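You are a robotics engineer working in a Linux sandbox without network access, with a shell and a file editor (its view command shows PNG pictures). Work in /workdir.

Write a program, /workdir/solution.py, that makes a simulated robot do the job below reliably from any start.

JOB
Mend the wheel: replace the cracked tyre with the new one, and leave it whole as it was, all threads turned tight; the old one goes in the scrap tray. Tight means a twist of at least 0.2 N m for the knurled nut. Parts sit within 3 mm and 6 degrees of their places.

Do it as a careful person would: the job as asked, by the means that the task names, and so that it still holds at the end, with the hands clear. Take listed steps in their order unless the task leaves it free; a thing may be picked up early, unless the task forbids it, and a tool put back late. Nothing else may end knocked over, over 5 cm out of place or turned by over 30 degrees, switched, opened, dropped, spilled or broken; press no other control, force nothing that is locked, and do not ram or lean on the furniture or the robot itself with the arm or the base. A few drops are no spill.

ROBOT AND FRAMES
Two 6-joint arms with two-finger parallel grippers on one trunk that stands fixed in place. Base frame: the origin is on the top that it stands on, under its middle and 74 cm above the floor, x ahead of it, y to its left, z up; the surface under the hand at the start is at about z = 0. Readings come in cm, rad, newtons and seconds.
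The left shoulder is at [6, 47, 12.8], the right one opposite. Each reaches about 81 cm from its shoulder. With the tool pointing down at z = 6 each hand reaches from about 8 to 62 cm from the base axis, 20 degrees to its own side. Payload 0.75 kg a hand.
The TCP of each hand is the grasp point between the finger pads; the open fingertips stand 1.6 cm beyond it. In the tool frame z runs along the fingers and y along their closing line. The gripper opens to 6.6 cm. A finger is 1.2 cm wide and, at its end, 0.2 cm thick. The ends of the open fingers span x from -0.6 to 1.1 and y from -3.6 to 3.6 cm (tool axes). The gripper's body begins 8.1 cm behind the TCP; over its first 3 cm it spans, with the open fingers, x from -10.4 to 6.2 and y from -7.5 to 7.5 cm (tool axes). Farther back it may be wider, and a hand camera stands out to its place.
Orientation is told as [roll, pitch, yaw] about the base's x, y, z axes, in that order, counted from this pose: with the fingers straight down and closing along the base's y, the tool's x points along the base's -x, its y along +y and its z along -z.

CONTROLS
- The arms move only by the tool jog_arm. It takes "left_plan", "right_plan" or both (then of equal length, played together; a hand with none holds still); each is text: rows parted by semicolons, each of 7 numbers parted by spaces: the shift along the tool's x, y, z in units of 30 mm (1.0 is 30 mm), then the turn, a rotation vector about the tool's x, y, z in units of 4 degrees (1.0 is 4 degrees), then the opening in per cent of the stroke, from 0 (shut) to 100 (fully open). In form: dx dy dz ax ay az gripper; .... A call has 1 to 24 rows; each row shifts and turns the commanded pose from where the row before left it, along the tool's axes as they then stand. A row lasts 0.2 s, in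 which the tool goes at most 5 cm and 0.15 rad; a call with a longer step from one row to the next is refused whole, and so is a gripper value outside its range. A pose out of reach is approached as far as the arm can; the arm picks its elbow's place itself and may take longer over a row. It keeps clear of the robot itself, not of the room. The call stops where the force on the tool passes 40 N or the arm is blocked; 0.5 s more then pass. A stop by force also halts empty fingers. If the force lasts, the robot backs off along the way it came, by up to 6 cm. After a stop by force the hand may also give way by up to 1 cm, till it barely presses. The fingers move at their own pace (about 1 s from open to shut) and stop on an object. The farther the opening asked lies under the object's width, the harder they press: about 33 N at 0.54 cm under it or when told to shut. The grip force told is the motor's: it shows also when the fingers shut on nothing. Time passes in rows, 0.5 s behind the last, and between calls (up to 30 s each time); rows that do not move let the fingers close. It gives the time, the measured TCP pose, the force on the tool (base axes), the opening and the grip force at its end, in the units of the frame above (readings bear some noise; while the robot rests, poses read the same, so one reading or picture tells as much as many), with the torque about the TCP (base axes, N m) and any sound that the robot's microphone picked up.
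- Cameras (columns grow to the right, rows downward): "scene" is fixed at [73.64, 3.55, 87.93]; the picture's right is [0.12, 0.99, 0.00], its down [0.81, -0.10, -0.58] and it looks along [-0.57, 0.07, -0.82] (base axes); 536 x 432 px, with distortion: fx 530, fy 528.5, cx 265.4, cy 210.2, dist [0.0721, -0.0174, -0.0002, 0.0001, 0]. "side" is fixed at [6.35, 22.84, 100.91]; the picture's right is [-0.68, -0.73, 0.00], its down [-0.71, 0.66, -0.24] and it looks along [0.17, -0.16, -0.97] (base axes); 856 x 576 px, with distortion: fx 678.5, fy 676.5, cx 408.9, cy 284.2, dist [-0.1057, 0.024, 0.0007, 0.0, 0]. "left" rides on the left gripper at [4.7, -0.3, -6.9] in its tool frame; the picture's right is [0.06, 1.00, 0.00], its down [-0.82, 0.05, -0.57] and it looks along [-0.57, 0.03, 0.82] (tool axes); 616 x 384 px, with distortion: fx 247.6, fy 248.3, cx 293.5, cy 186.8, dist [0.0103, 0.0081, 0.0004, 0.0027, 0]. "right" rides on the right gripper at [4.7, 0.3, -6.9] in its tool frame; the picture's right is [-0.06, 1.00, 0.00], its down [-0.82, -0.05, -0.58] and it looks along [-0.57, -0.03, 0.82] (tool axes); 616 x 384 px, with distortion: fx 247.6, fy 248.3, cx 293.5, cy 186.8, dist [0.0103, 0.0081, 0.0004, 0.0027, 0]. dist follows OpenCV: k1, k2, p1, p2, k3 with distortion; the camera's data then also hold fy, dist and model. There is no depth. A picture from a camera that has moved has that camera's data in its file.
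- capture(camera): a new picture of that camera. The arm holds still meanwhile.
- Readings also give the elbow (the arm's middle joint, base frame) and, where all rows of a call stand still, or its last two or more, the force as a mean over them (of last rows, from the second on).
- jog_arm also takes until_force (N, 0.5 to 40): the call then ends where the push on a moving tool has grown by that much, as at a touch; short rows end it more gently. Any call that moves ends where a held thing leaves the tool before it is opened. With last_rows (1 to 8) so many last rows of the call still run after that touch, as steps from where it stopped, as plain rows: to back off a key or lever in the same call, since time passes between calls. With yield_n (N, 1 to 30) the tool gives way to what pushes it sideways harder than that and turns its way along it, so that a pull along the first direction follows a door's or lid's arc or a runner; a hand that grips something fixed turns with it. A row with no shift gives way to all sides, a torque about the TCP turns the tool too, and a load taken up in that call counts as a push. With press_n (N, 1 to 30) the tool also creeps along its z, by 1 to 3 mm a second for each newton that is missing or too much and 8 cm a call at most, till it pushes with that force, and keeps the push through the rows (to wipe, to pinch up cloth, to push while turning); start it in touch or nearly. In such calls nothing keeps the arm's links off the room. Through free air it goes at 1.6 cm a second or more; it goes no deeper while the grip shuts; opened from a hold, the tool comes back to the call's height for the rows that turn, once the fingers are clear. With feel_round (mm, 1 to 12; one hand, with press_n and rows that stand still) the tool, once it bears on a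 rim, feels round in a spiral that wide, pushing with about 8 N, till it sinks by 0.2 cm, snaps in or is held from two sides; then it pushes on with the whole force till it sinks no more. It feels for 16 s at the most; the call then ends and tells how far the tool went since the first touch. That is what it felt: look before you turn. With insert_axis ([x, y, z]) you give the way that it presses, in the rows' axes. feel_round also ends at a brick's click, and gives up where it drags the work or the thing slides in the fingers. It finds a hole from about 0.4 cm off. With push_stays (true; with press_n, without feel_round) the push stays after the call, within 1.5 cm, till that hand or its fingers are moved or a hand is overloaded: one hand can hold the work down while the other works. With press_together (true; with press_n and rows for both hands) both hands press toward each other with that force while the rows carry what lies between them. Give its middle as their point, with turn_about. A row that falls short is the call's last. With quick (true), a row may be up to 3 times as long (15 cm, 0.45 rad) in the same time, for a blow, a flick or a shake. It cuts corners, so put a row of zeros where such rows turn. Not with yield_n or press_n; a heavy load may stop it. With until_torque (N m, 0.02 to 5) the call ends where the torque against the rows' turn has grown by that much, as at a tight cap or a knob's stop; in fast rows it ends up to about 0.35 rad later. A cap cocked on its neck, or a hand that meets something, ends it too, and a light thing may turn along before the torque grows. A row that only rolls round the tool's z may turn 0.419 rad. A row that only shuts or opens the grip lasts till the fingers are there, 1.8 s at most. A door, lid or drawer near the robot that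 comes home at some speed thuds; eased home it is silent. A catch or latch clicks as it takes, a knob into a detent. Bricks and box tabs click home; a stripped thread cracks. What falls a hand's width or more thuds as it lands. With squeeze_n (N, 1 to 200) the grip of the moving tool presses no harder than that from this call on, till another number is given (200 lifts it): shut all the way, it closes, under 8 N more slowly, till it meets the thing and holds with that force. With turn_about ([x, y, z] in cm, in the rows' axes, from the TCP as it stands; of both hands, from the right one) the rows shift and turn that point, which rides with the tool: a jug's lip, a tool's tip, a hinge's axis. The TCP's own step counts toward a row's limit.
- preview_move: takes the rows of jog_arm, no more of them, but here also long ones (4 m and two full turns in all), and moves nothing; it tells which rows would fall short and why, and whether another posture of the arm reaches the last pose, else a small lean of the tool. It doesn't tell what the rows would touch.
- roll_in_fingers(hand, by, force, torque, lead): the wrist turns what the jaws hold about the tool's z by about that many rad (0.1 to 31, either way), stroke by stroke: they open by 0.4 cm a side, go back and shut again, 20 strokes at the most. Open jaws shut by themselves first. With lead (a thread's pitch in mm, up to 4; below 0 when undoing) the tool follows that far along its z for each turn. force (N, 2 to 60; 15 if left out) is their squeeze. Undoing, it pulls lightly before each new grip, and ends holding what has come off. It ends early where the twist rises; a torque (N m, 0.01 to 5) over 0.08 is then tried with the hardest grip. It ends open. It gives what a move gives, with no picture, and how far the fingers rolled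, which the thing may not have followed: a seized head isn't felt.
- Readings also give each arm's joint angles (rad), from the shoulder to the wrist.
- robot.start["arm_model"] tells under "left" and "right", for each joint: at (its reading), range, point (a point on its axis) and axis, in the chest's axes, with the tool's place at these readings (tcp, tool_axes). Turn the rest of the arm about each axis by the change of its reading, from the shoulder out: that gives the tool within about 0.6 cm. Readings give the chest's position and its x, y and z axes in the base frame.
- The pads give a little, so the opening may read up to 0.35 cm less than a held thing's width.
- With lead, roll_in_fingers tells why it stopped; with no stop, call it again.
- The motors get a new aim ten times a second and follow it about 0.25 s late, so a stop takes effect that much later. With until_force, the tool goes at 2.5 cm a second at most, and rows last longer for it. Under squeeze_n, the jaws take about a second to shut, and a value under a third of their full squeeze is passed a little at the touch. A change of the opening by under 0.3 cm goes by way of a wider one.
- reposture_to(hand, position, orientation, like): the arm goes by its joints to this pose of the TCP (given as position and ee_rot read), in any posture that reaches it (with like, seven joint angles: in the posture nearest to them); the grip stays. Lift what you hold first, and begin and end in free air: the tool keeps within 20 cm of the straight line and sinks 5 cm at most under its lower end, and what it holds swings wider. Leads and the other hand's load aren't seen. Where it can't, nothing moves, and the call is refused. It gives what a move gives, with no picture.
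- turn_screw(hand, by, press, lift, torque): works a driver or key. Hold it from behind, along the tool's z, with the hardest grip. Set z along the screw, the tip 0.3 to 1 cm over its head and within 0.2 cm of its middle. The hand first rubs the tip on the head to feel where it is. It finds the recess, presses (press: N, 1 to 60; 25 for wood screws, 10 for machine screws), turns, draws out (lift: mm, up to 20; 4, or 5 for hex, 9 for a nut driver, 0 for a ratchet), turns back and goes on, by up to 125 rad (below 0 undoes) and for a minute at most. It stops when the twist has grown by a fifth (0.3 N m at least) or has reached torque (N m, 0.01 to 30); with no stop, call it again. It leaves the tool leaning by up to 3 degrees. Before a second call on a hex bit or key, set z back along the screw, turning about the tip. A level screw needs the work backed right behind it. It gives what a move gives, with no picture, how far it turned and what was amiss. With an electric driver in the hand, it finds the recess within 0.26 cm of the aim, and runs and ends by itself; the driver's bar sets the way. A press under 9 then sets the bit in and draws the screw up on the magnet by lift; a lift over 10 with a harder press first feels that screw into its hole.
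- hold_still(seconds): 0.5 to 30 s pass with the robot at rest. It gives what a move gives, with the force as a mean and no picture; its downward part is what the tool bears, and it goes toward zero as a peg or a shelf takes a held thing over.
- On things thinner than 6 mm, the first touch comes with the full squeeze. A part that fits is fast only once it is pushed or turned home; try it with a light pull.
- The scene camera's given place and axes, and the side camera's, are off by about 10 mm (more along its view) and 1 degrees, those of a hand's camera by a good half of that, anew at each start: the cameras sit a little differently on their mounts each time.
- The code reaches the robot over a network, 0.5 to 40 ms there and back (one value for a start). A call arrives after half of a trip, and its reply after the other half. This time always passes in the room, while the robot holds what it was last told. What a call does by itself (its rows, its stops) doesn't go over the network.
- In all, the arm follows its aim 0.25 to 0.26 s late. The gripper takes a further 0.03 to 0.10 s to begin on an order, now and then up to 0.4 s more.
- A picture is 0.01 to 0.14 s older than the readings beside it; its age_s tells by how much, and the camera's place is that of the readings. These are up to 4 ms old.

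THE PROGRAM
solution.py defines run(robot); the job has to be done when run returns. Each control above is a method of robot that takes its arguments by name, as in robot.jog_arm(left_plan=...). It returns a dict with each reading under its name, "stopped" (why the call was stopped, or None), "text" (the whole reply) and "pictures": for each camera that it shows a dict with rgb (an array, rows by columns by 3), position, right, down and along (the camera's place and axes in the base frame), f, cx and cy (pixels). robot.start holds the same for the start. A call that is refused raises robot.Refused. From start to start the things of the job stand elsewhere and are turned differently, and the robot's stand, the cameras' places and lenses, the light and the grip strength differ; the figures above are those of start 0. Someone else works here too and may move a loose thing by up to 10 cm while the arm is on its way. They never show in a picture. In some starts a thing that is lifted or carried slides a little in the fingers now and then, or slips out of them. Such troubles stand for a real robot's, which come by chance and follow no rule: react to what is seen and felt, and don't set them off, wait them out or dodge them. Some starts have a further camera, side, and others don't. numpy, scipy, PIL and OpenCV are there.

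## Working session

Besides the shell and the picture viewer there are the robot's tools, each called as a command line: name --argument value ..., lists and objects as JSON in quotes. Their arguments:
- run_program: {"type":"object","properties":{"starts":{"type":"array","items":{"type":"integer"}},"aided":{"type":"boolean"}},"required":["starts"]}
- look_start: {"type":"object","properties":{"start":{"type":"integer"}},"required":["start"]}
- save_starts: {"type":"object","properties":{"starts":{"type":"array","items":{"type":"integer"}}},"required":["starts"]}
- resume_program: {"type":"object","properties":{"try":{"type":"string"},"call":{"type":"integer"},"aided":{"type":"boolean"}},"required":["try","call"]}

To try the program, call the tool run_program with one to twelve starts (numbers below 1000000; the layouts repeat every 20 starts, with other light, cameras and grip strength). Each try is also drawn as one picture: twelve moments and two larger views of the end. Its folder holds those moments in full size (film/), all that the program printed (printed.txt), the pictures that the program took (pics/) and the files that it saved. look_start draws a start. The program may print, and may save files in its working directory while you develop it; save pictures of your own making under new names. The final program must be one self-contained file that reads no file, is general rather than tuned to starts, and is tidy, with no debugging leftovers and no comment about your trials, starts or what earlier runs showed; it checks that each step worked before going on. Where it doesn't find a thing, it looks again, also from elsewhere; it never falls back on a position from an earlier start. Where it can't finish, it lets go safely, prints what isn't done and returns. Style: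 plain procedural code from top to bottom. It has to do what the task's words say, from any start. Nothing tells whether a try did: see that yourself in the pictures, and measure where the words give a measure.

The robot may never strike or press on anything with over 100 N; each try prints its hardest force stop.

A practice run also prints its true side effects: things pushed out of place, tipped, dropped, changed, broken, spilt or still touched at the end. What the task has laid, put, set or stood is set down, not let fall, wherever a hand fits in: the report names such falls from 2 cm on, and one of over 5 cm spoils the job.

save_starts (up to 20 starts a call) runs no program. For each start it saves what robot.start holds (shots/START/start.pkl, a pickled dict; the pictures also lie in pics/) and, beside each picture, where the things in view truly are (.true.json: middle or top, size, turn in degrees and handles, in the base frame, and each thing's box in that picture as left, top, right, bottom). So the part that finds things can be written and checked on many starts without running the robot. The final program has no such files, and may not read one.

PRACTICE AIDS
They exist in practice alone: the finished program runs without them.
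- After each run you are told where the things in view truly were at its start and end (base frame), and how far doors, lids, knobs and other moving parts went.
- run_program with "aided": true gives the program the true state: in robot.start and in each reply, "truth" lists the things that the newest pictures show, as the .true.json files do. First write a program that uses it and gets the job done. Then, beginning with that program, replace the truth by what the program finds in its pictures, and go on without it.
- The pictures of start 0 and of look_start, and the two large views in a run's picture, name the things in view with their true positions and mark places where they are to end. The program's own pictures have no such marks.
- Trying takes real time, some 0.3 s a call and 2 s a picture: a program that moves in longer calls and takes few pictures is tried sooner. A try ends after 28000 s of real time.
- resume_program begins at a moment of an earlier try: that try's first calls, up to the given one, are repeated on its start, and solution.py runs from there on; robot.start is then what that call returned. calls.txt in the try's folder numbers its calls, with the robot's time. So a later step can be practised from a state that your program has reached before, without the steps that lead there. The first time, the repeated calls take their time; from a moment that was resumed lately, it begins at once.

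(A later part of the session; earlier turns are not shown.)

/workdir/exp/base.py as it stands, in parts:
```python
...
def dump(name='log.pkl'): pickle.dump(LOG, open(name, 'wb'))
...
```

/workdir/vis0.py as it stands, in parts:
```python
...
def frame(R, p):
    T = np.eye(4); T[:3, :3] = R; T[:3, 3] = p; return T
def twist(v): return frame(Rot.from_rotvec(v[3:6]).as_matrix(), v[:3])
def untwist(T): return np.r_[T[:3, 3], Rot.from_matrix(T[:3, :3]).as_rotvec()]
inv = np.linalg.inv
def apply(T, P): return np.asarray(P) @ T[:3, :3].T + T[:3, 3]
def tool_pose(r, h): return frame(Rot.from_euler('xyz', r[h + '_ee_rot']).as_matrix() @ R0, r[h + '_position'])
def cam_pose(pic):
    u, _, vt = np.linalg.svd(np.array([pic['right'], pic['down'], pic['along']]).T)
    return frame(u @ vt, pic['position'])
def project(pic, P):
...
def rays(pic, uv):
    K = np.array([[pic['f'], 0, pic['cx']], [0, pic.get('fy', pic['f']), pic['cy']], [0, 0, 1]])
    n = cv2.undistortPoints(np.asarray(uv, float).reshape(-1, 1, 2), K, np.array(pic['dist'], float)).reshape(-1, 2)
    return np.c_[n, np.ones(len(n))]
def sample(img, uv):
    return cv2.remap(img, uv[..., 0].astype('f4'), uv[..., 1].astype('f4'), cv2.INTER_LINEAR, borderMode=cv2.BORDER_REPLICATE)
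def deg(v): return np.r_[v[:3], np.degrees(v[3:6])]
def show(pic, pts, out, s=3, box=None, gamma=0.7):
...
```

View /workdir/v/a.png

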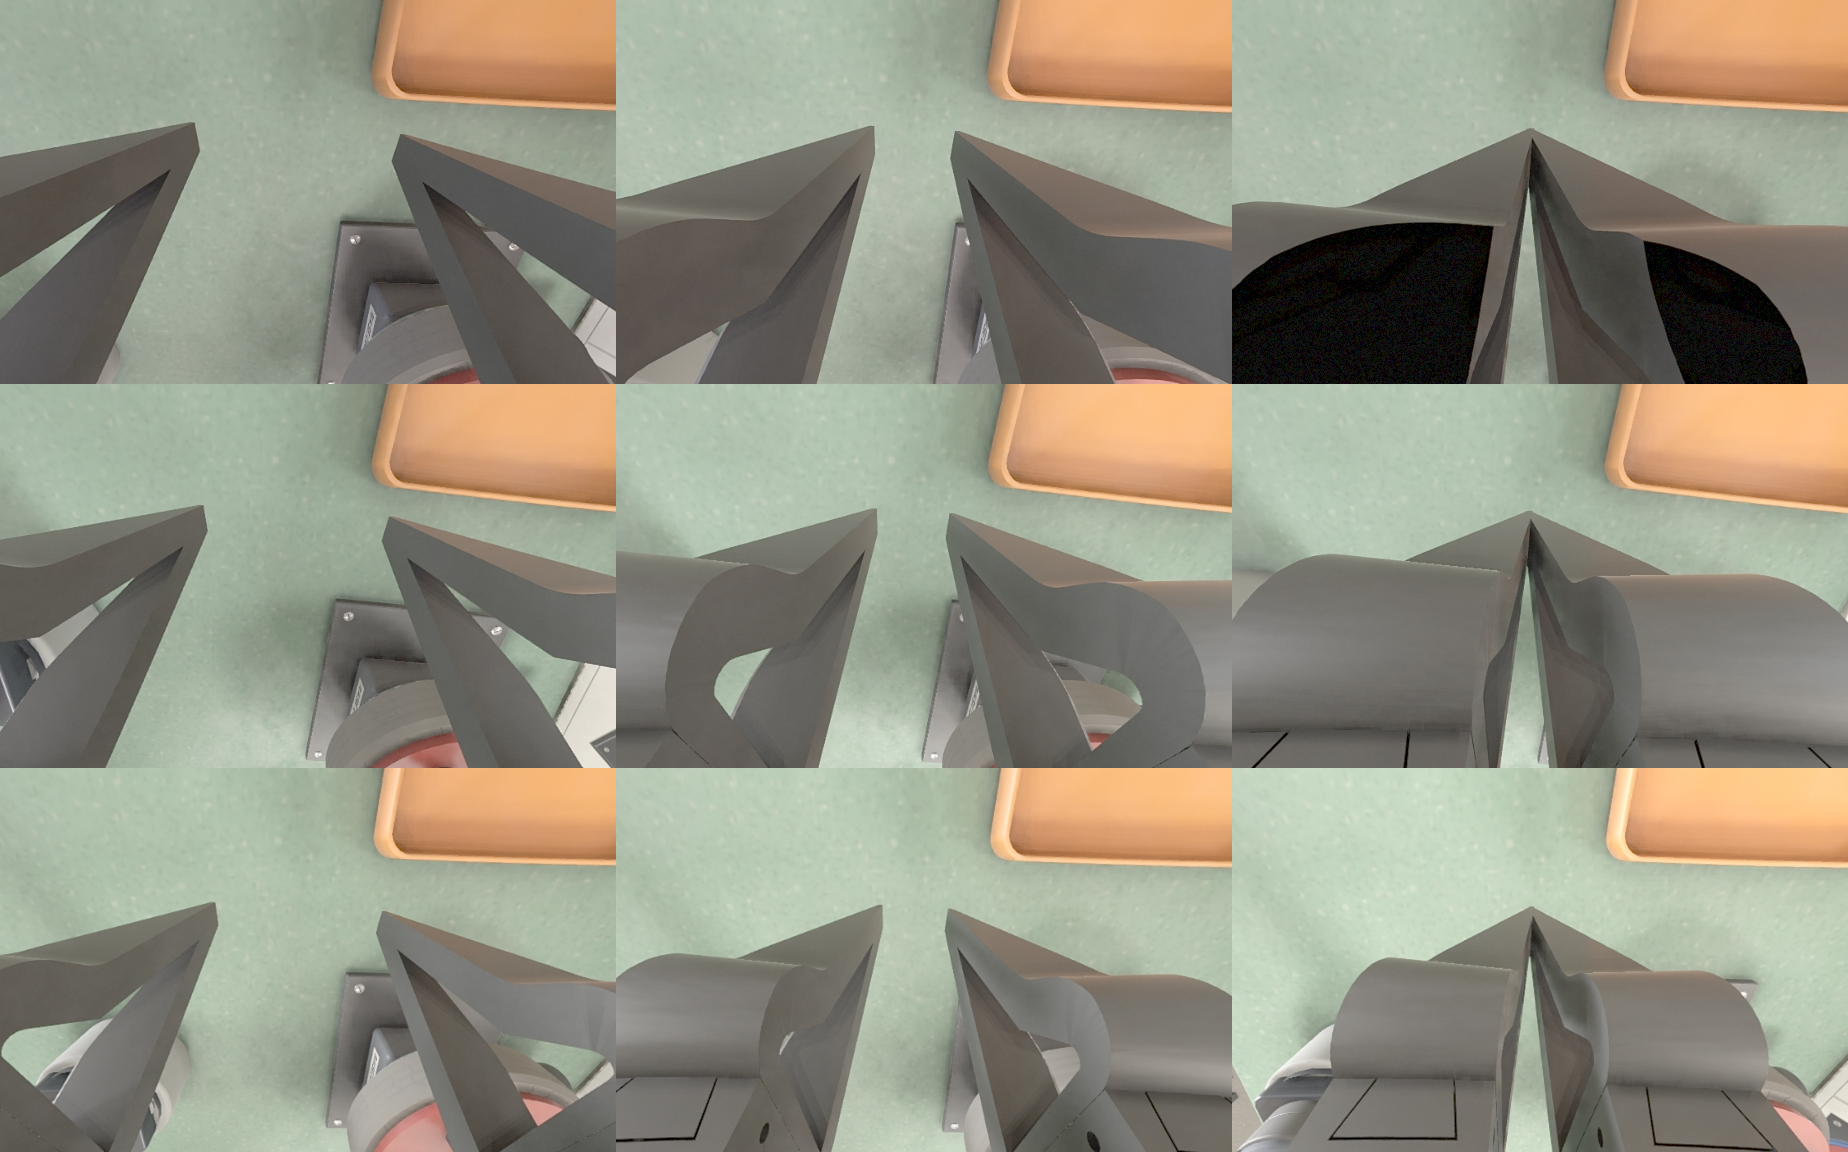

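```bash
cd /workdir; cat >> vis0.py <<'EOF'
def channels(pic):
    if 'ch' not in pic:
        a = pic['rgb'].astype('f4')
        a = cv2.GaussianBlur(a, (0, 0), 0.6)
        r, g, b = a[..., 0], a[..., 1], a[..., 2]
        pic['ch'] = dict(red=r - g, lum=(r + g + b) / 3, blue=b - r, green=g, redc=r)
    return pic['ch']
def find_edges(img, uv, n, reach, least):
    """Along n, where img falls most steeply. Gives offsets, strength, validity."""
    t = np.arange(-reach - 1, reach + 1.01, 0.5)
    P = uv[:, None] + n[:, None] * t[None, :, None]
    v = sample(img, P)
    g = v[:, :-4] - v[:, 4:]
    t = t[2:-2]
    k = np.argmax(g * np.exp(-0.5 * (t / (1.2 * reach)) ** 2), 1)
    i = np.arange(len(uv))
    for _ in range(3):
        kk = np.clip(k, 1, len(t) - 2)
        k = kk + np.argmax(np.stack([g[i, kk - 1], g[i, kk], g[i, kk + 1]], 1), 1) - 1
    ok = (k > 0) & (k < len(t) - 1)
    k = np.clip(k, 1, len(t) - 2)
    a, b, c = g[i, k - 1], g[i, k], g[i, k + 1]
    d = t[k] + 0.5 * np.clip(0.5 * (a - c) / np.minimum(a - 2 * b + c, -1e-6), -1, 1)
    h, w = img.shape[:2]
    e = uv + n * d[:, None]
    ok &= (b > least) & (e[:, 0] > 2) & (e[:, 0] < w - 3) & (e[:, 1] > 2) & (e[:, 1] < h - 3)
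    return d, b, ok
def ring(c, r, z, n):
    a = (np.arange(n) + 0.5) * 2 * np.pi / n
    out = np.c_[np.cos(a), np.sin(a), np.zeros(n)]
    return np.array([c[0], c[1], z]) + r * out, out
def normals(pic, T, P, tan, out):
    uv = project(pic, apply(T, P))
    t = project(pic, apply(T, P + 0.01 * tan)) - uv
    n = np.c_[t[:, 1], -t[:, 0]]; n /= np.linalg.norm(n, axis=1)[:, None] + 1e-12
    s = np.sign(np.sum((project(pic, apply(T, P + 0.01 * out)) - uv) * n, 1))
    return uv, n * s[:, None]
EOF
cat > a2.py <<'EOF'
from vis0 import *
import json
ST=[np.radians(a) for a in (0,120,240)]
G=dict(rp=6.55,rb=0.42,zn=12.0,rk=0.9,zk=10.9,rn=1.31)
def curves(G,eye):
    C=[]
    P,o=ring((0,0),G['rp'],9.3,160); side=np.sum((eye-P)*o,1)>0
    C.append(('red',1,P,o,~side,25))
    for a in ST:
        c=4*np.array([np.cos(a),np.sin(a)])
        P,o=ring(c,G['rb'],G['zn'],24); C.append(('lum',-1,P,o,np.ones(24,bool),6))
        P,o=ring(c,G['rn'],G['zn'],48); side=np.sum((eye-P)*o,1)>0; C.append(('red',-1,P,o,~side,25))
    return C
def match(pic,T,G,reach):
    eye=inv(T)[:3,3]; M=[]; ch=channels(pic)
    for i,(c,s,P,o,vis,least) in enumerate(curves(G,eye)):
        uv,n=normals(pic,T,P,np.cross(o,[0,0,1]),o)
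        d,b,ok=find_edges(ch[c]*s,uv,n,reach,least)
        e=uv+n*d[:,None]; ok&=vis
        if i==0: ok&=sample(ch['lum'],(e+3*n)[None])[0]>45
        M.append((ok,e,n))
    return M
def resid(pic,T,G,M):
    return np.concatenate([np.sum((project(pic,apply(T,C[2][ok]))-e[ok])*n[ok],1) for C,(ok,e,n) in zip(curves(G,np.zeros(3)),M)])
def fit(pic,T,G):
    for reach in (30,20,12,6,4,3,2):
        M=match(pic,T,G,reach)
        x=least_squares(lambda x:np.r_[resid(pic,T@twist(x),G,M),x[:3]*.3,x[3:]*10],np.zeros(6),loss='cauchy',f_scale=reach/6).x
        T=T@twist(x)
    return T,M
if __name__=='__main__':
  D=[]
  for s in (0,1,9,4,18,7):
    L=pickle.load(open(f'runs/004_start{s}/log.pkl','rb'))
    W=np.array([t for t in L[0][1]['truth'] if t['name']=='clamp plate'][0]['centre'])*[1,1,0]
    for t,r,c in L:
        if t[:4] in('roll','view'):
            h=t[5:]; pic=r['pictures'][h]
            T0=inv(cam_pose(pic))@frame(np.eye(3),W)
            best=None
            red=(channels(pic)['red']>35)
            for dx in (-1.2,0,1.2):
              for dy in (-1.2,0,1.2):
                if best and best[0]>230: continue
                T,M=fit(pic,T0@frame(np.eye(3),[dx,dy,0]),G); e=resid(pic,T,G,M); k=np.sum(abs(e)<.7)
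                if best is None or k>best[0]: best=(k,T,M)
            k,T,M=best; e=resid(pic,T,G,M)
            D.append(dict(s=s,h=h,t=t,r=r,pic=pic,T=T,M=M,W=W,k=k))
            Tc=frame(np.eye(3),W)@inv(T); R=cam_pose(pic)
            if s in(0,9): print(s,t,k,len(e),'%.2f'%np.median(abs(e)),Tc[:3,3]-R[:3,3],np.degrees(Rot.from_matrix(Tc[:3,:3]@R[:3,:3].T).as_rotvec()))
  for d in D: d['pic'].pop('ch')
  print([d['k'] for d in D])
  pickle.dump(D,open('D.pkl','wb'))
EOF
time python3 a2.py
```

```text
0 roll_left 173 193 0.24 [ 0.847  0.178 -1.223] [ 1.614 -0.775  0.653]
0 roll_left 174 202 0.23 [ 0.69  -0.542 -1.165] [ 0.697 -1.039  0.675]
0 roll_left 176 207 0.21 [-0.08  -0.803 -1.116] [ 0.175 -0.717  0.805]
0 roll_left 185 209 0.22 [-0.575 -0.349 -1.108] [0.479 0.316 0.646]
0 roll_left 173 201 0.19 [-0.084 -0.826 -1.134] [ 0.166 -0.692  0.728]
0 roll_left 176 199 0.20 [ 0.695 -0.563 -1.179] [ 0.714 -1.029  0.605]
0 roll_left 163 189 0.23 [ 0.843  0.178 -1.237] [ 1.62  -0.766  0.647]
0 view_left 112 114 0.07 [ 1.01  -0.159 -1.182] [ 1.114 -0.424  0.576]
0 view_left 166 175 0.19 [ 0.383 -0.8   -1.139] [ 0.411 -0.915  0.678]
0 view_left 142 150 0.11 [ 0.329 -0.897 -1.211] [ 0.816 -1.17   1.109]
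0 view_left 207 215 0.19 [ 0.351 -0.875 -1.168] [ 0.531 -0.884  0.756]
0 view_left 216 218 0.22 [ 1.022 -0.238 -1.148] [ 1.255 -0.76   0.636]
9 roll_left 203 229 0.18 [-0.359 -0.396  0.815] [-0.922 -0.78  -0.619]
9 roll_left 212 237 0.20 [-0.482 -0.172  0.674] [-1.429 -1.008 -0.418]
9 roll_left 201 224 0.20 [-0.508  0.082  0.641] [-1.651 -1.173 -0.201]
9 roll_left 212 238 0.23 [-0.136  0.074  0.771] [-1.573 -0.617 -0.376]
9 roll_left 200 226 0.18 [-0.491  0.082  0.624] [-1.708 -1.186 -0.593]
9 roll_left 209 237 0.22 [-0.489 -0.128  0.684] [-1.424 -1.035 -0.9  ]
9 roll_left 210 227 0.18 [-0.294 -0.476  0.773] [-1.001 -0.794 -0.549]
9 view_left 129 145 0.11 [-0.467 -0.333  0.704] [-1.009 -0.941 -0.469]
9 view_left 151 160 0.19 [-0.455 -0.125  0.661] [-1.562 -1.065 -0.413]
9 view_left 147 161 0.10 [-0.59  -0.157  0.638] [-1.216 -1.242 -0.085]
9 view_left 198 205 0.17 [-0.434 -0.166  0.541] [-1.272 -1.169 -0.432]
9 view_left 221 223 0.19 [-0.249 -0.264  0.88 ] [-1.263 -0.306 -0.709]
9 roll_right 179 205 0.22 [-0.082  0.107 -1.35 ] [-3.278 -3.202  1.401]
9 roll_right 176 204 0.18 [ 0.07   0.043 -1.168] [-2.136 -3.667  1.363]
9 roll_right 201 225 0.21 [ 0.082  0.223 -0.873] [-1.445 -3.256  1.255]
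9 roll_right 193 225 0.18 [ 0.086  0.409 -0.778] [-1.687 -1.958  1.302]
9 roll_right 197 223 0.20 [ 0.08   0.252 -0.901] [-1.353 -3.29   1.651]
9 roll_right 176 207 0.17 [ 0.062  0.058 -1.157] [-2.127 -3.67   1.602]
9 roll_right 167 200 0.21 [-0.095  0.134 -1.351] [-3.331 -3.251  1.547]
9 view_right 109 110 0.06 [ 0.092  0.007 -1.247] [-2.611 -2.871  1.78 ]
9 view_right 147 163 0.11 [ 0.012  0.275 -1.071] [-2.052 -3.725  0.845]
9 view_right 182 186 0.24 [ 0.281  0.295 -0.899] [-1.596 -3.559  1.922]
9 view_right 188 202 0.13 [ 0.114  0.262 -1.067] [-2.    -3.456  1.481]
9 view_right 212 215 0.20 [ 0.158  0.053 -1.198] [-2.425 -3.482  1.417]
[np.int64(173), np.int64(174), np.int64(176), np.int64(185), np.int64(173), np.int64(176), np.int64(163), np.int64(112), np.int64(166), np.int64(142), np.int64(207), np.int64(216), np.int64(187), np.int64(198), np.int64(223), np.int64(230), np.int64(225), np.int64(180), np.int64(172), np.int64(117), np.int64(152), np.int64(178), np.int64(186), np.int64(204), np.int64(203), np.int64(212), np.int64(201), np.int64(212), np.int64(200), np.int64(209), np.int64(210), np.int64(129), np.int64(151), np.int64(147), np.int64(198), np.int64(221), np.int64(179), np.int64(176), np.int64(201), np.int64(193), np.int64(197), np.int64(176), np.int64(167), np.int64(109), np.int64(147), np.int64(182), np.int64(188), np.int64(212), np.int64(172), np.int64(191), np.int64(217), np.int64(220), np.int64(222), np.int64(194), np.int64(179), np.int64(118), np.int64(164), np.int64(160), np.int64(158), np.int64(183), np.int64(174), np.int64(189), np.int64(177), np.int64(190), np.int64(184), np.int64(190), np.int64(179), np.int64(116), np.int64(141), np.int64(144), np.int64(177), np.int64(207), np.int64(186), np.int64(195), np.int64(204), np.int64(203), np.int64(200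), np.int64(194), np.int64(184), np.int64(122), np.int64(151), np.int64(163), np.int64(160), np.int64(189), np.int64(213), np.int64(199), np.int64(187), np.int64(181), np.int64(178), np.int64(202), np.int64(215), np.int64(130), np.int64(156), np.int64(150), np.int64(197), np.int64(223)]
real	2m50.038s
user	2m49.726s
sys	0m0.460s
```

```bash
cd /workdir; cat >> vis0.py <<'EOF'
def pose_jac(pic, Pc, n):
    """d(n . pixel)/d(camera-frame twist) at camera-frame points."""
    uv = project(pic, Pc)
    g = np.stack([np.sum((project(pic, Pc + 1e-4 * e) - uv) * n, 1) * 1e4 for e in np.eye(3)], 1)
    return uv, np.c_[g, np.cross(Pc, g)]
EOF
cat > a3.py <<'EOF'
from a2 import *
D=pickle.load(open('D.pkl','rb'))
keys=['rp','rb','zn','rn']
G=dict(G)
def stack(G,M):
    C=curves(G,np.zeros(3))
    return [np.concatenate(z) for z in zip(*[(c[2][ok],e[ok],n[ok]) for c,(ok,e,n) in zip(C,M)])]
for it in range(6):
    A=np.zeros((len(keys),)*2); b=np.zeros(len(keys)); E=[]
    for d in D:
        pic=d['pic']
        if it in(2,4): d['M']=match(pic,d['T'],G,2); pic.pop('ch')
        for k in range(3):
            P,e,n=stack(G,d['M']); uv,J=pose_jac(pic,apply(d['T'],P),n); r=np.sum((uv-e)*n,1); w=1/(1+(r/.35)**2)
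            x=-np.linalg.solve(J.T@(J*w[:,None]),J.T@(w*r)); d['T']=twist(x)@d['T']
        uv,J=pose_jac(pic,apply(d['T'],P),n); r=np.sum((uv-e)*n,1)
        JG=[]
        for k in keys:
            G2=dict(G); G2[k]+=1e-3; JG.append(np.sum((project(pic,apply(d['T'],stack(G2,d['M'])[0]))-uv)*n,1)*1e3)
        JG=np.array(JG).T; sw=np.sqrt(w)[:,None]
        Q,_=np.linalg.qr(J*sw); JG=JG*sw; JG-=Q@(Q.T@JG)
        A+=JG.T@JG; b+=JG.T@(r*sw[:,0]); E.append(abs(r))
    x=-np.linalg.solve(A,b)
    for k,v in zip(keys,x): G[k]+=v*1.3
    print({k:round(G[k],3) for k in keys},np.median(np.concatenate(E)))
pickle.dump(D,open('D2.pkl','wb'))
# roll axis in the camera frame, and the error of the readings
for s in (0,1,9,4,18,7):
  for h in('left','right'):
    S=[d for d in D if d['s']==s and d['h']==h]
    if not S: continue
    R=[d for d in S if d['t'][:4]=='roll']
    def f(x):
        M=twist(x[:6]); E=twist(x[6:]); out=[]
        for d in R:
            Tt=frame(np.eye(3),-d['W'])@cam_pose(d['pic'])@inv(twist(np.r_[4.7,.3*(1 if h=='right' else -1),-6.9,np.radians([-28.08,-26.43,83.57] if h=='left' else [-26.87,-28.51,90.18])]))
            e=untwist(inv(inv(d['T'])@inv(M))@E@Tt); out+=list(e*[1,1,1,10,10,10])
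        return np.r_[out,(x[2]+6.9)*1e-2,(x[5]-1.5)*.1]
    x=least_squares(f,np.r_[4.7,0,-6.9,-.48,-.48,1.5,np.zeros(6)]).x
    print(s,h,deg(x[:6]),deg(x[6:]),np.std(f(x)[:-2].reshape(-1,6),0))
EOF
time python3 a3.py
```

```text
{'rp': np.float64(6.602), 'rb': np.float64(0.425), 'zn': np.float64(11.983), 'rn': np.float64(1.323)} 0.18207908467610778
{'rp': np.float64(6.597), 'rb': np.float64(0.424), 'zn': np.float64(11.984), 'rn': np.float64(1.321)} 0.11281179389408166
{'rp': np.float64(6.599), 'rb': np.float64(0.424), 'zn': np.float64(11.986), 'rn': np.float64(1.322)} 0.09387784728788921
{'rp': np.float64(6.599), 'rb': np.float64(0.424), 'zn': np.float64(11.987), 'rn': np.float64(1.322)} 0.09441418464798135
{'rp': np.float64(6.6), 'rb': np.float64(0.424), 'zn': np.float64(11.988), 'rn': np.float64(1.322)} 0.09288028266301175
{'rp': np.float64(6.6), 'rb': np.float64(0.424), 'zn': np.float64(11.988), 'rn': np.float64(1.322)} 0.09264622541997661
0 left [  3.891  -0.77   -6.021 -29.643 -25.075  78.329] [ 0.218  0.322 -0.198  0.996 -0.238 -4.708] [0.008 0.01  0.01  0.003 0.002 0.008]
1 right [  4.216   0.175  -8.151 -25.686 -29.242  95.202] [ 1.736 -1.344 -0.258 -4.116 -3.578  3.933] [0.015 0.017 0.012 0.002 0.002 0.026]
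9 left [  4.901  -0.358  -6.583 -27.987 -26.916  85.556] [ 0.062 -0.727  1.225 -1.434 -0.763  1.479] [0.01  0.03  0.018 0.005 0.004 0.035]
9 right [  4.667   0.52   -8.403 -26.541 -30.434  93.07 ] [ 1.177 -0.795 -2.406 -2.479 -2.627  4.728] [0.016 0.014 0.009 0.004 0.004 0.031]
4 right [  5.111   1.196  -6.824 -26.804 -28.55   92.431] [ 0.366 -1.271 -0.642 -2.448  0.211  2.582] [0.007 0.009 0.01  0.002 0.004 0.011]
18 left [  4.458  -0.089  -5.947 -27.773 -28.058  86.444] [-0.318  0.329 -0.329  0.33   1.384  3.307] [0.011 0.009 0.011 0.004 0.002 0.005]
18 right [  4.845   0.428  -8.086 -27.003 -28.943  90.452] [-0.364 -0.634 -1.319 -0.356  1.621  2.146] [0.012 0.006 0.013 0.004 0.004 0.009]
7 left [  4.384  -0.574  -7.096 -28.861 -24.793  80.467] [-1.653 -0.622 -0.649 -2.739  3.824 -2.723] [0.015 0.01  0.012 0.003 0.004 0.002]
real	0m3.020s
user	0m2.830s
sys	0m0.346s
```

```bash
cd /workdir; cat > a4.py <<'EOF'
from vis0 import *
NOM={'left':twist(np.r_[4.72,-.3,-6.85,np.radians([-28.08,-26.43,83.57])]),'right':twist(np.r_[4.72,.3,-6.85,np.radians([-26.87,-28.51,90.18])])}
# three lines of the +y finger, y measured from the pad: top edge, tip edge, far edge
def lines(g):
    top=(np.array([g[0],g[1],1.6]),np.array([g[2],g[3],-1.0]))
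    tip=(np.array([0,g[4],g[5]]),np.array([1.0,g[6],g[7]]))
    far=(np.array([g[8],g[9],1.6]),np.array([g[10],g[11],-1.0]))
    return top,tip,far
def model(g,gap):
    P,Tn,O=[],[],[]
    for s in(1,-1):
        for (p,d),t,o in zip(lines(g),(np.linspace(.15,3.3,30),np.linspace(-.4,.4,8),np.linspace(.15,5.5,30)),([1,0,0],[0,-1,0],[0,-1,0])):
            Q=(p+d*t[:,None]+[0,gap/2,0])*[1,s,1]; P.append(Q); Tn.append(np.tile(d*[1,s,1],(len(t),1))); O.append(np.tile(np.array(o)*[1,s,1],(len(t),1)))
    return np.vstack(P),np.vstack(Tn),np.vstack(O)
if __name__=='__main__':
    L=pickle.load(open('runs/004_start0/log.pkl','rb')); pic=L[0][1]['pictures']['left']
    obs=[(6.6,-1,0,[(193,122),(0,157)]),(6.6,-1,1,[(194,123),(199,151)]),(6.6,-1,2,[(199,151),(97,383)]),(6.6,1,0,[(401,134),(615,191)]),(6.6,1,1,[(400,135),(392,161)]),(6.6,1,2,[(392,161),(473,383)]),
     (2.6,-1,0,[(254,126),(0,198)]),(2.6,-1,1,[(258,127),(258,153)]),(2.6,-1,2,[(258,153),(199,383)]),(2.6,1,0,[(342,131),(560,211)]),(2.6,1,1,[(339,132),(335,158)]),(2.6,1,2,[(335,158),(385,383)])]
    g0=np.array([.6,.2,.3,.3,0,1.6,0,0,-.6,0,-.3,0])
    M0=twist(np.r_[3.891,-0.77,-6.021,np.radians([-29.643,-25.075,78.329])])
    def f(x):
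        g=x[:12]; M=twist(np.r_[0,0,x[12],0,0,x[13]])@M0@twist(x[14:]); out=[]
        for gap,s,k,uv in obs:
            p,d=lines(g)[k]; p=apply(inv(M),(p+[0,gap/2,0])*[1,s,1]); d=M[:3,:3].T@(d*[1,s,1]); n=np.cross(p,d); n/=np.linalg.norm(n)
            out+=list(rays(pic,uv)@n*247)
        return np.r_[out,(g-g0)*1,(g[5]-1.6)*100,x[14:17]*30,x[17:]*300]
    x=least_squares(f,np.r_[g0,np.zeros(8)]).x
    print(x,f(x)[:24]); np.save('g0.npy',x[:12])
EOF
python3 a4.py
```

```text
[ 0.816  0.163  0.21   0.422  0.022  1.6   -0.022 -0.01  -0.196  0.042 -0.417  0.114  0.088  0.093  0.016  0.001  0.001 -0.     0.    -0.001] [ 0.076 -0.853 -0.305  0.181 -0.232  1.203  0.1   -1.209 -0.254  0.062 -0.224  1.27   0.158  0.555  0.109  0.098 -0.076 -0.855  0.03   0.981  0.043  0.225 -0.128 -0.816]
```

```bash
cd /workdir; cat > a5.py <<'EOF'
from a4 import *
from scipy.sparse import lil_matrix
g=np.load('g0.npy')
def fmatch(pic,M,g,gap,reach):
    P,Tn,O=model(g,gap); uv,n=normals(pic,inv(M),P,Tn,O)
    lum=channels(pic)['lum']
    d,b,ok=find_edges(-np.log(lum+10),uv,n,reach,.15)
    d2,b,ok2=find_edges(-lum,uv+n*d[:,None],n,1,8)
    e=uv+n*(d+d2)[:,None]
    return ok&ok2,e,n
def ffit(pics,M,g,M0,reaches=(25,15,8,4,2,2)):
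    for reach in reaches:
        Ms=[fmatch(p,M,g,gap,reach) for p,gap in pics]
        for it in range(4):
            A=np.diag([1/.6**2]*3+[1/.012**2]*3)*(reach/4)**2; b=A@untwist(inv(M)@M0); R=[]
            for (p,gap),(ok,e,n) in zip(pics,Ms):
                P=model(g,gap)[0][ok]; uv,J=pose_jac(p,apply(inv(M),P),n[ok]); r=np.sum((uv-e[ok])*n[ok],1); w=1/(1+(r/(reach/5))**2)
                A=A+J.T@(J*w[:,None]); b+=J.T@(w*r); R.append(r)
            M=M@inv(twist(-np.linalg.solve(A,b)))
    return M,Ms,np.concatenate(R)
if __name__=='__main__':
  D=pickle.load(open('D2.pkl','rb')); S=[]
  for s in (0,1,9,4,18,7):
    L=pickle.load(open(f'runs/004_start{s}/log.pkl','rb'))
    for h in('left','right'):
        pics=[(r['pictures'][h],r[h+'_finger_gap']) for t,r,c in L if t=='fing_'+h][:3]
        M,Ms,r=ffit(pics,NOM[h],g,NOM[h]); print(s,h,deg(untwist(M)),np.median(abs(r)),len(r))
        S.append(dict(s=s,h=h,pics=pics,M=M,Ms=Ms,R=[d for d in D if d['s']==s and d['h']==h and d['t'][:4]=='roll']))
  for rnd in range(3):
    def f(x,parts=False):
        gg=x[:12]; out=[]; o2=[]
        for i,c in enumerate(S):
            M=c['M']@twist(x[12+6*i:18+6*i])
            for (p,gap),(ok,e,n) in zip(c['pics'],c['Ms']):
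                out.append(np.sum((project(p,apply(inv(M),model(gg,gap)[0][ok]))-e[ok])*n[ok],1)/.3)
            if c['R']:
                Ts=[inv(d['T'])@inv(M)@inv(frame(np.eye(3),-d['W'])@cam_pose(d['pic'])@inv(NOM[c['h']])) for d in c['R']]
                e=np.array([untwist(T@inv(Ts[0])) for T in Ts]); e=np.c_[e[:,:3]+np.cross(e[:,3:],[0,0,17]),e[:,3:]]; e-=e.mean(0)
                o2.append((e/[.02,.02,.02,.001,.001,.01]).ravel())
        if parts: return np.concatenate(out),np.concatenate(o2)
        return np.r_[np.concatenate(out),np.concatenate(o2),(gg[5]-1.6)*1e3]
    x=least_squares(f,np.r_[g,np.zeros(6*len(S))],loss='soft_l1',max_nfev=8).x
    g=x[:12]; print(g,[np.median(abs(v)) for v in f(x,True)])
    for i,c in enumerate(S):
        c['M']=c['M']@twist(x[12+6*i:18+6*i]); c['Ms']=[fmatch(p,c['M'],g,gap,2) for p,gap in c['pics']]
  for c in S:
    M1,_,r=ffit(c['pics'],NOM[c['h']],g,NOM[c['h']]); M2,_,r2=ffit(c['pics'][:1],NOM[c['h']],g,NOM[c['h']])
    print(c['s'],c['h'],bool(c['R']),deg(untwist(inv(NOM[c['h']])@c['M'])),deg(untwist(M1@inv(c['M']))),deg(untwist(M2@inv(c['M']))),'%.2f'%np.median(abs(r)))
  np.save('g1.npy',g); pickle.dump({(c['s'],c['h']):c['M'] for c in S},open('mounts.pkl','wb'))
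  c=S[0]; cv2.imwrite('v/a.png',np.vstack([show(p,[(project(p,apply(inv(c['M']),model(g,gap)[0])),(0,255,255)),(e[ok],(0,0,255))],None,2,(0,100,616,384)) for (p,gap),(ok,e,n) in list(zip(c['pics'],c['Ms']))[::2]]))
EOF
time python3 a5.py
```

```text
0 left [  3.973  -0.408  -5.993 -29.107 -26.827  83.421] 0.20835904802698302 352
0 right [  4.83    0.185  -7.123 -26.899 -28.435  90.198] 0.25110009897064467 373
1 left [  4.218  -0.408  -6.916 -28.763 -26.411  83.37 ] 0.1940254943709403 360
1 right [  4.494  -0.136  -7.736 -26.493 -28.289  90.413] 0.22763535554189412 364
9 left [  4.937  -0.56   -7.58  -28.687 -26.252  83.627] 0.19445904959324056 355
9 right [  4.713   0.222  -6.235 -27.339 -29.483  89.654] 0.18946943177824987 344
4 left [  5.103  -0.219  -7.666 -28.275 -26.135  83.374] 0.17081814774330636 361
4 right [  5.187   0.955  -6.266 -27.31  -27.732  90.191] 0.2301180818684491 328
18 left [  4.475  -0.313  -5.599 -28.47  -27.327  83.544] 0.17582972797753613 333
18 right [  4.883   0.428  -6.7   -27.005 -29.15   90.393] 0.22160304741158138 372
7 left [  4.46   -0.343  -5.958 -28.692 -25.797  83.363] 0.23193829428594842 352
7 right [  4.683  -0.208  -7.214 -26.916 -28.332  89.553] 0.24535425498141178 365
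[ 0.839  0.17   0.2    0.438  0.007  1.6   -0.05  -0.068 -0.131 -0.011 -0.368  0.102] [np.float64(0.4363216188319763), np.float64(0.42082783729757106)]
[ 0.838  0.172  0.199  0.44   0.008  1.6   -0.061 -0.075 -0.146 -0.006 -0.362  0.1  ] [np.float64(0.46897579389095384), np.float64(0.4491798133470359)]
[ 0.838  0.173  0.199  0.439  0.009  1.6   -0.062 -0.069 -0.146 -0.006 -0.363  0.1  ] [np.float64(0.47267201934363956), np.float64(0.4543421591625618)]
0 left True [-0.134  0.12   1.165 -0.656  0.238  0.148] [-0.    -0.     0.    -0.053  0.004 -0.026] [-0.001 -0.002  0.002 -0.083 -0.022 -0.031] 0.11
0 right False [-0.129  0.055 -0.239  0.099  0.084 -0.018] [ 0.001 -0.    -0.001  0.001  0.005  0.001] [ 0.009  0.004 -0.018  0.075 -0.028  0.045] 0.17
1 left False [-0.138  0.452  0.271 -0.194  0.466  0.066] [ 0.     0.    -0.001 -0.001  0.005  0.   ] [ 0.003 -0.002 -0.011 -0.031 -0.011 -0.009] 0.11
1 right True [-0.48   0.731 -0.535  0.673  0.189  0.168] [ 0.001  0.    -0.005  0.083 -0.012  0.038] [ 0.005  0.    -0.016  0.081 -0.044  0.013] 0.16
9 left True [-0.193  0.225 -0.665 -0.088  0.16   0.271] [-0.001 -0.001  0.002 -0.052  0.003 -0.032] [-0.004 -0.004  0.007 -0.123  0.009 -0.067] 0.10
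9 right True [-0.076 -0.357  0.57  -0.8   -0.177 -0.443] [-0.     0.     0.     0.038  0.012  0.023] [-0.002  0.003  0.004  0.091 -0.014  0.045] 0.12
4 left False [ 0.126  0.152 -0.81   0.215  0.245 -0.06 ] [ 0.001 -0.001 -0.003 -0.026 -0.003 -0.014] [-0.392 -0.315  1.117 -0.897  0.048 -2.004] 0.15
4 right True [ 0.647 -0.782  0.249  0.227  0.57   0.137] [0.    0.001 0.002 0.078 0.031 0.074] [-0.209  0.039 -1.18   0.158 -0.127  0.27 ] 0.15
18 left True [-0.046 -0.524  1.209 -0.588 -0.249  0.026] [-0.001 -0.001  0.002 -0.081 -0.003 -0.051] [-0.003 -0.003 -0.    -0.088 -0.041 -0.046] 0.13
18 right True [ 0.092 -0.237  0.074 -0.342 -0.243  0.168] [-0.     0.     0.     0.034  0.001  0.019] [-0.001  0.003 -0.002  0.11  -0.012  0.054] 0.11
7 left True [-0.051 -0.306  0.936  0.222  0.742  0.041] [-0.    -0.     0.001 -0.088  0.007 -0.046] [-0.011 -0.002  0.018 -0.102  0.012 -0.037] 0.17
7 right False [-0.497  0.266 -0.201  0.274  0.306 -0.539] [-0.    -0.     0.001 -0.001 -0.008  0.004] [-0.013  0.002  0.025  0.011  0.02  -0.022] 0.20
real	0m16.788s
user	0m18.195s
sys	0m0.352s
```

View /workdir/v/a.png

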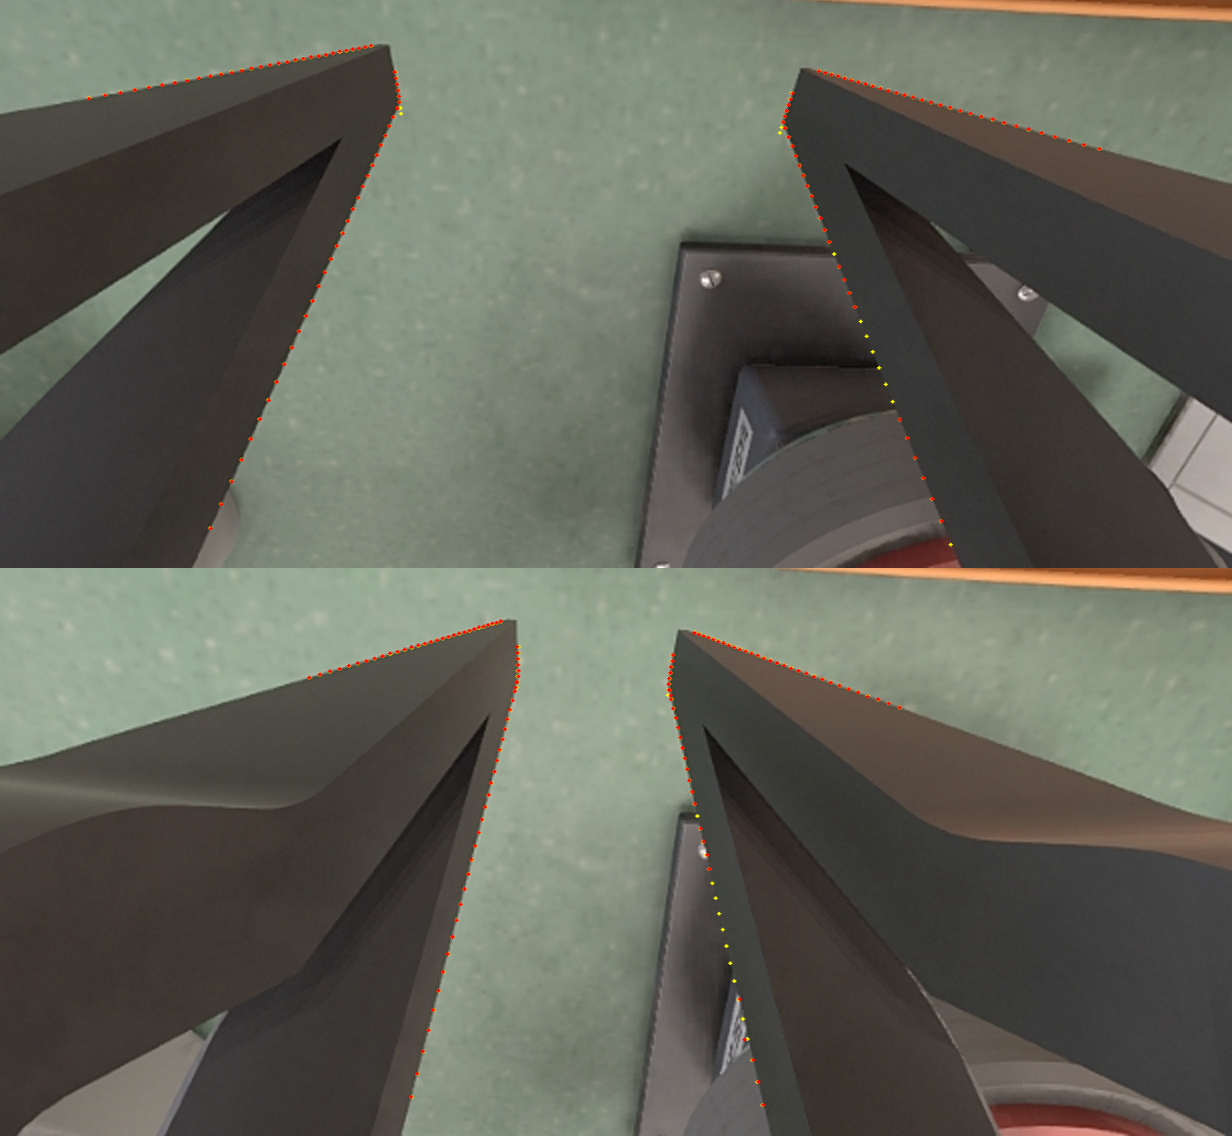

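```bash
cd /workdir; cat >> vis0.py <<'EOF'
JO = [0, 1, 3, 4, 5, 6]
def chain(start, h):
    m = start['arm_model'][h]; c = np.array([0, 0, 12.8])
    ax = np.array(m['axis'])[JO]; ax /= np.linalg.norm(ax, axis=1)[:, None]
    u, _, vt = np.linalg.svd(np.array(m['tool_axes']).T)
    return dict(at=np.array(m['at'])[JO], point=np.array(m['point'])[JO] + c, axis=ax, tool=frame(u @ vt, np.array(m['tcp']) + c), range=np.array(m['range'])[JO])
def fk(c, q):
    T = np.eye(4); A = []; P = []
    for a, p, d in zip(c['axis'], c['point'], q - c['at']):
        A.append(T[:3, :3] @ a); P.append(apply(T, p))
        R = Rot.from_rotvec(a * d).as_matrix(); T = T @ frame(R, p - R @ p)
    T = T @ c['tool']; A = np.array(A); P = np.array(P)
    return T, np.vstack([np.cross(A, T[:3, 3] - P).T, A.T]), P
def diff(A, B): return np.r_[A[:3, 3] - B[:3, 3], Rot.from_matrix(A[:3, :3] @ B[:3, :3].T).as_rotvec()]
def ik(c, T, q):
    for _ in range(30):
        F, J, _ = fk(c, q); e = diff(T, F)
        if np.linalg.norm(e) < 1e-6: break
        q = q + np.linalg.solve(J, e)
    return q
EOF
cat > a6.py <<'EOF'
from vis0 import *
L=pickle.load(open('runs/004_start7/log.pkl','rb'))
h='left'; c=chain(L[0][1],h); qp=None
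for t,r,cmd in L[:45]:
    if t!='go': continue
    q=np.array(r[h+'_joint angles'])[JO]; T=fk(c,q)[0]
    qc=ik(c,frame(cmd[h][1],cmd[h][0]),q)
    if qp is not None: print('fk-read',deg(diff(T,tool_pose(r,h)))[:3].round(2),'dq',((q-qp)*1000).round(),'cmd-q',((qc-q)*1000).round())
    qp=q
D=pickle.load(open('D2.pkl','rb')); MS=pickle.load(open('mounts.pkl','rb'))
for (s,h),M in MS.items():
    S=[d for d in D if d['s']==s and d['h']==h]
    if not S: continue
    c=chain(pickle.load(open(f'runs/004_start{s}/log.pkl','rb'))[0][1],h)
    E=[]
    for d in S:
        q=np.array(d['r'][h+'_joint angles'])[JO]; Tt=frame(np.eye(3),d['W'])@inv(d['T'])@inv(M)
        E.append(np.degrees(ik(c,Tt,q)-q))
    E=np.array(E); print(s,h,E.mean(0).round(2),E.std(0).round(2))
    if s==9: print(E.round(2))
EOF
python3 a6.py
```

```text
fk-read [ 0.02 -0.   -0.02] dq [0. 0. 1. 0. 0. 0.] cmd-q [-1.  3. -4. -0.  4. -5.]
fk-read [ 0.01 -0.03 -0.  ] dq [482. 279. -33. -72.   5. -37.] cmd-q [ 2.  6. -9.  2.  8. -7.]
fk-read [ 0.    0.   -0.01] dq [  -4.  100.  222.   -3. -326.   18.] cmd-q [ 6.  5.  8.  4. -4. -1.]
fk-read [ 0.03 -0.01  0.01] dq [ 0.  0.  5.  0. -7.  0.] cmd-q [ 6.  5.  3.  4.  3. -1.]
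fk-read [0.02 0.03 0.  ] dq [ 0.  0.  2.  0. -2.  0.] cmd-q [ 6.  5.  1.  4.  5. -1.]
fk-read [0.02 0.01 0.01] dq [0. 0. 0. 0. 0. 0.] cmd-q [ 6.  5.  1.  4.  5. -1.]
fk-read [ 0.01 -0.    0.01] dq [0. 0. 0. 0. 0. 0.] cmd-q [ 6.  5.  1.  4.  5. -1.]
fk-read [ 0.01  0.04 -0.01] dq [0. 0. 2. 0. 0. 0.] cmd-q [ 6.  5. -1.  4.  5. -1.]
fk-read [ 0.03 -0.03  0.04] dq [ -44. -257. -156.   68.  180.  443.] cmd-q [-2. -7. -6.  7.  3.  4.]
fk-read [ 0.   -0.04 -0.01] dq [-136.  653. -651.    2.  -12. 1431.] cmd-q [-3.  4. -5.  6. -1.  7.]
fk-read [ 0.01 -0.01  0.01] dq [   -3.     4.    -7.     3.     2. -1036.] cmd-q [-0.  1.  1.  3. -2. -5.]
fk-read [-0.   -0.03  0.01] dq [    0.     0.     0.    -3.    -2. -1046.] cmd-q [ 0.  1.  1.  5.  1. -5.]
fk-read [-0.   -0.01 -0.03] dq [    0.     1.     0.     2.     0. -1049.] cmd-q [ 0. -0.  1.  2. -0. -3.]
fk-read [-0.   -0.01 -0.02] dq [   0.    0.    0.    0.    0. 1037.] cmd-q [ 0. -0.  1.  3.  1.  7.]
fk-read [ 0.   -0.01 -0.01] dq [   0.    0.    0.    0.    0. 1049.] cmd-q [-0. -0.  1.  4.  0.  4.]
fk-read [ 0.01 -0.03  0.02] dq [   0.    0.   -1.    1.    0. 1047.] cmd-q [-0. -1.  3.  3. -1.  5.]
fk-read [-0.01 -0.02 -0.03] dq [ -72.   72.  -82.    2.    9. -583.] cmd-q [ -3.   2.  -0.   1.   1. -10.]
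fk-read [-0.01  0.03  0.01] dq [  75. -187.  307.    0. -102. -974.] cmd-q [  3. -23.  15.   0.  -7.  -3.]
fk-read [ 0.02  0.   -0.08] dq [  65.  210. -342.   -2.  123.   58.] cmd-q [ 1. -2.  4.  2. -8.  2.]
fk-read [ 0.02  0.03 -0.07] dq [-117. -241.  185.    0.   62. -114.] cmd-q [ -4. -19.   9.   2.  -2.  -6.]
fk-read [-0.04 -0.01 -0.01] dq [ 171.   54.  -28.    0.  -33. 1208.] cmd-q [ 1.  2. -3.  3. -4.  9.]
fk-read [-0.04  0.04  0.02] dq [ -414.  -683.   572.     2.   102. -1445.] cmd-q [ -4.  -2.   1.  -0.   5. -12.]
fk-read [-0.04  0.02  0.02] dq [ 0. -1.  2.  0.  0.  0.] cmd-q [ -4.  -1.  -1.  -0.   5. -12.]
fk-read [ 0.   -0.01  0.02] dq [0. 0. 0. 0. 0. 0.] cmd-q [ -4.  -1.  -1.  -0.   5. -12.]
fk-read [-0.01 -0.01 -0.03] dq [0. 0. 2. 0. 0. 0.] cmd-q [ -4.  -1.  -3.  -0.   5. -12.]
0 left [ 0.06  0.53 -0.49 -0.72  0.61  0.78] [0.06 0.1  0.18 0.08 0.16 0.2 ]
1 right [ 1.35  1.94 -2.77 -5.17  2.41  2.13] [0.08 0.09 0.2  0.09 0.18 0.18]
9 left [ 0.37 -0.64  0.62 -0.15 -1.61  0.01] [0.06 0.17 0.32 0.09 0.21 0.2 ]
[[ 0.4  -0.85  0.92 -0.13 -1.69 -0.17]
 [ 0.41 -0.62  0.56 -0.2  -1.59  0.21]
 [ 0.41 -0.65  0.63 -0.17 -1.62  0.25]
 [ 0.42 -0.55  0.52 -0.16 -1.44  0.23]
 [ 0.38 -0.71  0.67 -0.1  -1.59 -0.12]
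 [ 0.35 -0.63  0.6  -0.2  -1.6  -0.21]
 [ 0.33 -0.64  0.56 -0.1  -1.66 -0.14]
 [ 0.46 -0.9   1.17 -0.28 -1.98  0.13]
 [ 0.35 -0.54  0.42 -0.16 -1.57  0.12]
 [ 0.36 -0.88  1.15 -0.23 -2.01  0.14]
 [ 0.35 -0.27  0.07 -0.18 -1.24  0.06]
 [ 0.22 -0.45  0.22  0.08 -1.34 -0.42]]
9 right [ 1.1   1.3  -1.66 -3.45  1.45 -0.52] [0.05 0.1  0.22 0.03 0.12 0.13]
[[ 1.1   1.14 -1.37 -3.45  1.28 -0.56]
 [ 1.09  1.32 -1.65 -3.47  1.52 -0.37]
 [ 1.06  1.36 -1.67 -3.42  1.54 -0.41]
 [ 1.04  1.31 -1.8  -3.44  1.64 -0.28]
 [ 1.05  1.3  -1.64 -3.44  1.43 -0.76]
 [ 1.06  1.29 -1.69 -3.44  1.56 -0.56]
 [ 1.07  1.22 -1.61 -3.46  1.35 -0.63]
 [ 1.16  1.32 -1.74 -3.53  1.44 -0.57]
 [ 1.11  1.57 -2.19 -3.43  1.66 -0.49]
 [ 1.18  1.31 -1.81 -3.45  1.37 -0.42]
 [ 1.2   1.26 -1.3  -3.43  1.32 -0.46]
 [ 1.03  1.23 -1.47 -3.4   1.35 -0.67]]
4 right [-0.41  1.02 -1.4  -0.83  2.56 -0.64] [0.09 0.09 0.14 0.09 0.12 0.14]
18 left [-0.71  0.2  -0.41  1.13  1.07 -0.26] [0.07 0.11 0.19 0.08 0.15 0.07]
18 right [-0.88  0.05 -0.1   1.2   1.16 -2.66] [0.06 0.47 0.92 0.09 0.53 0.08]
7 left [-1.8  -1.17  1.05  4.72 -0.39 -1.71] [0.07 0.11 0.2  0.06 0.17 0.07]
```

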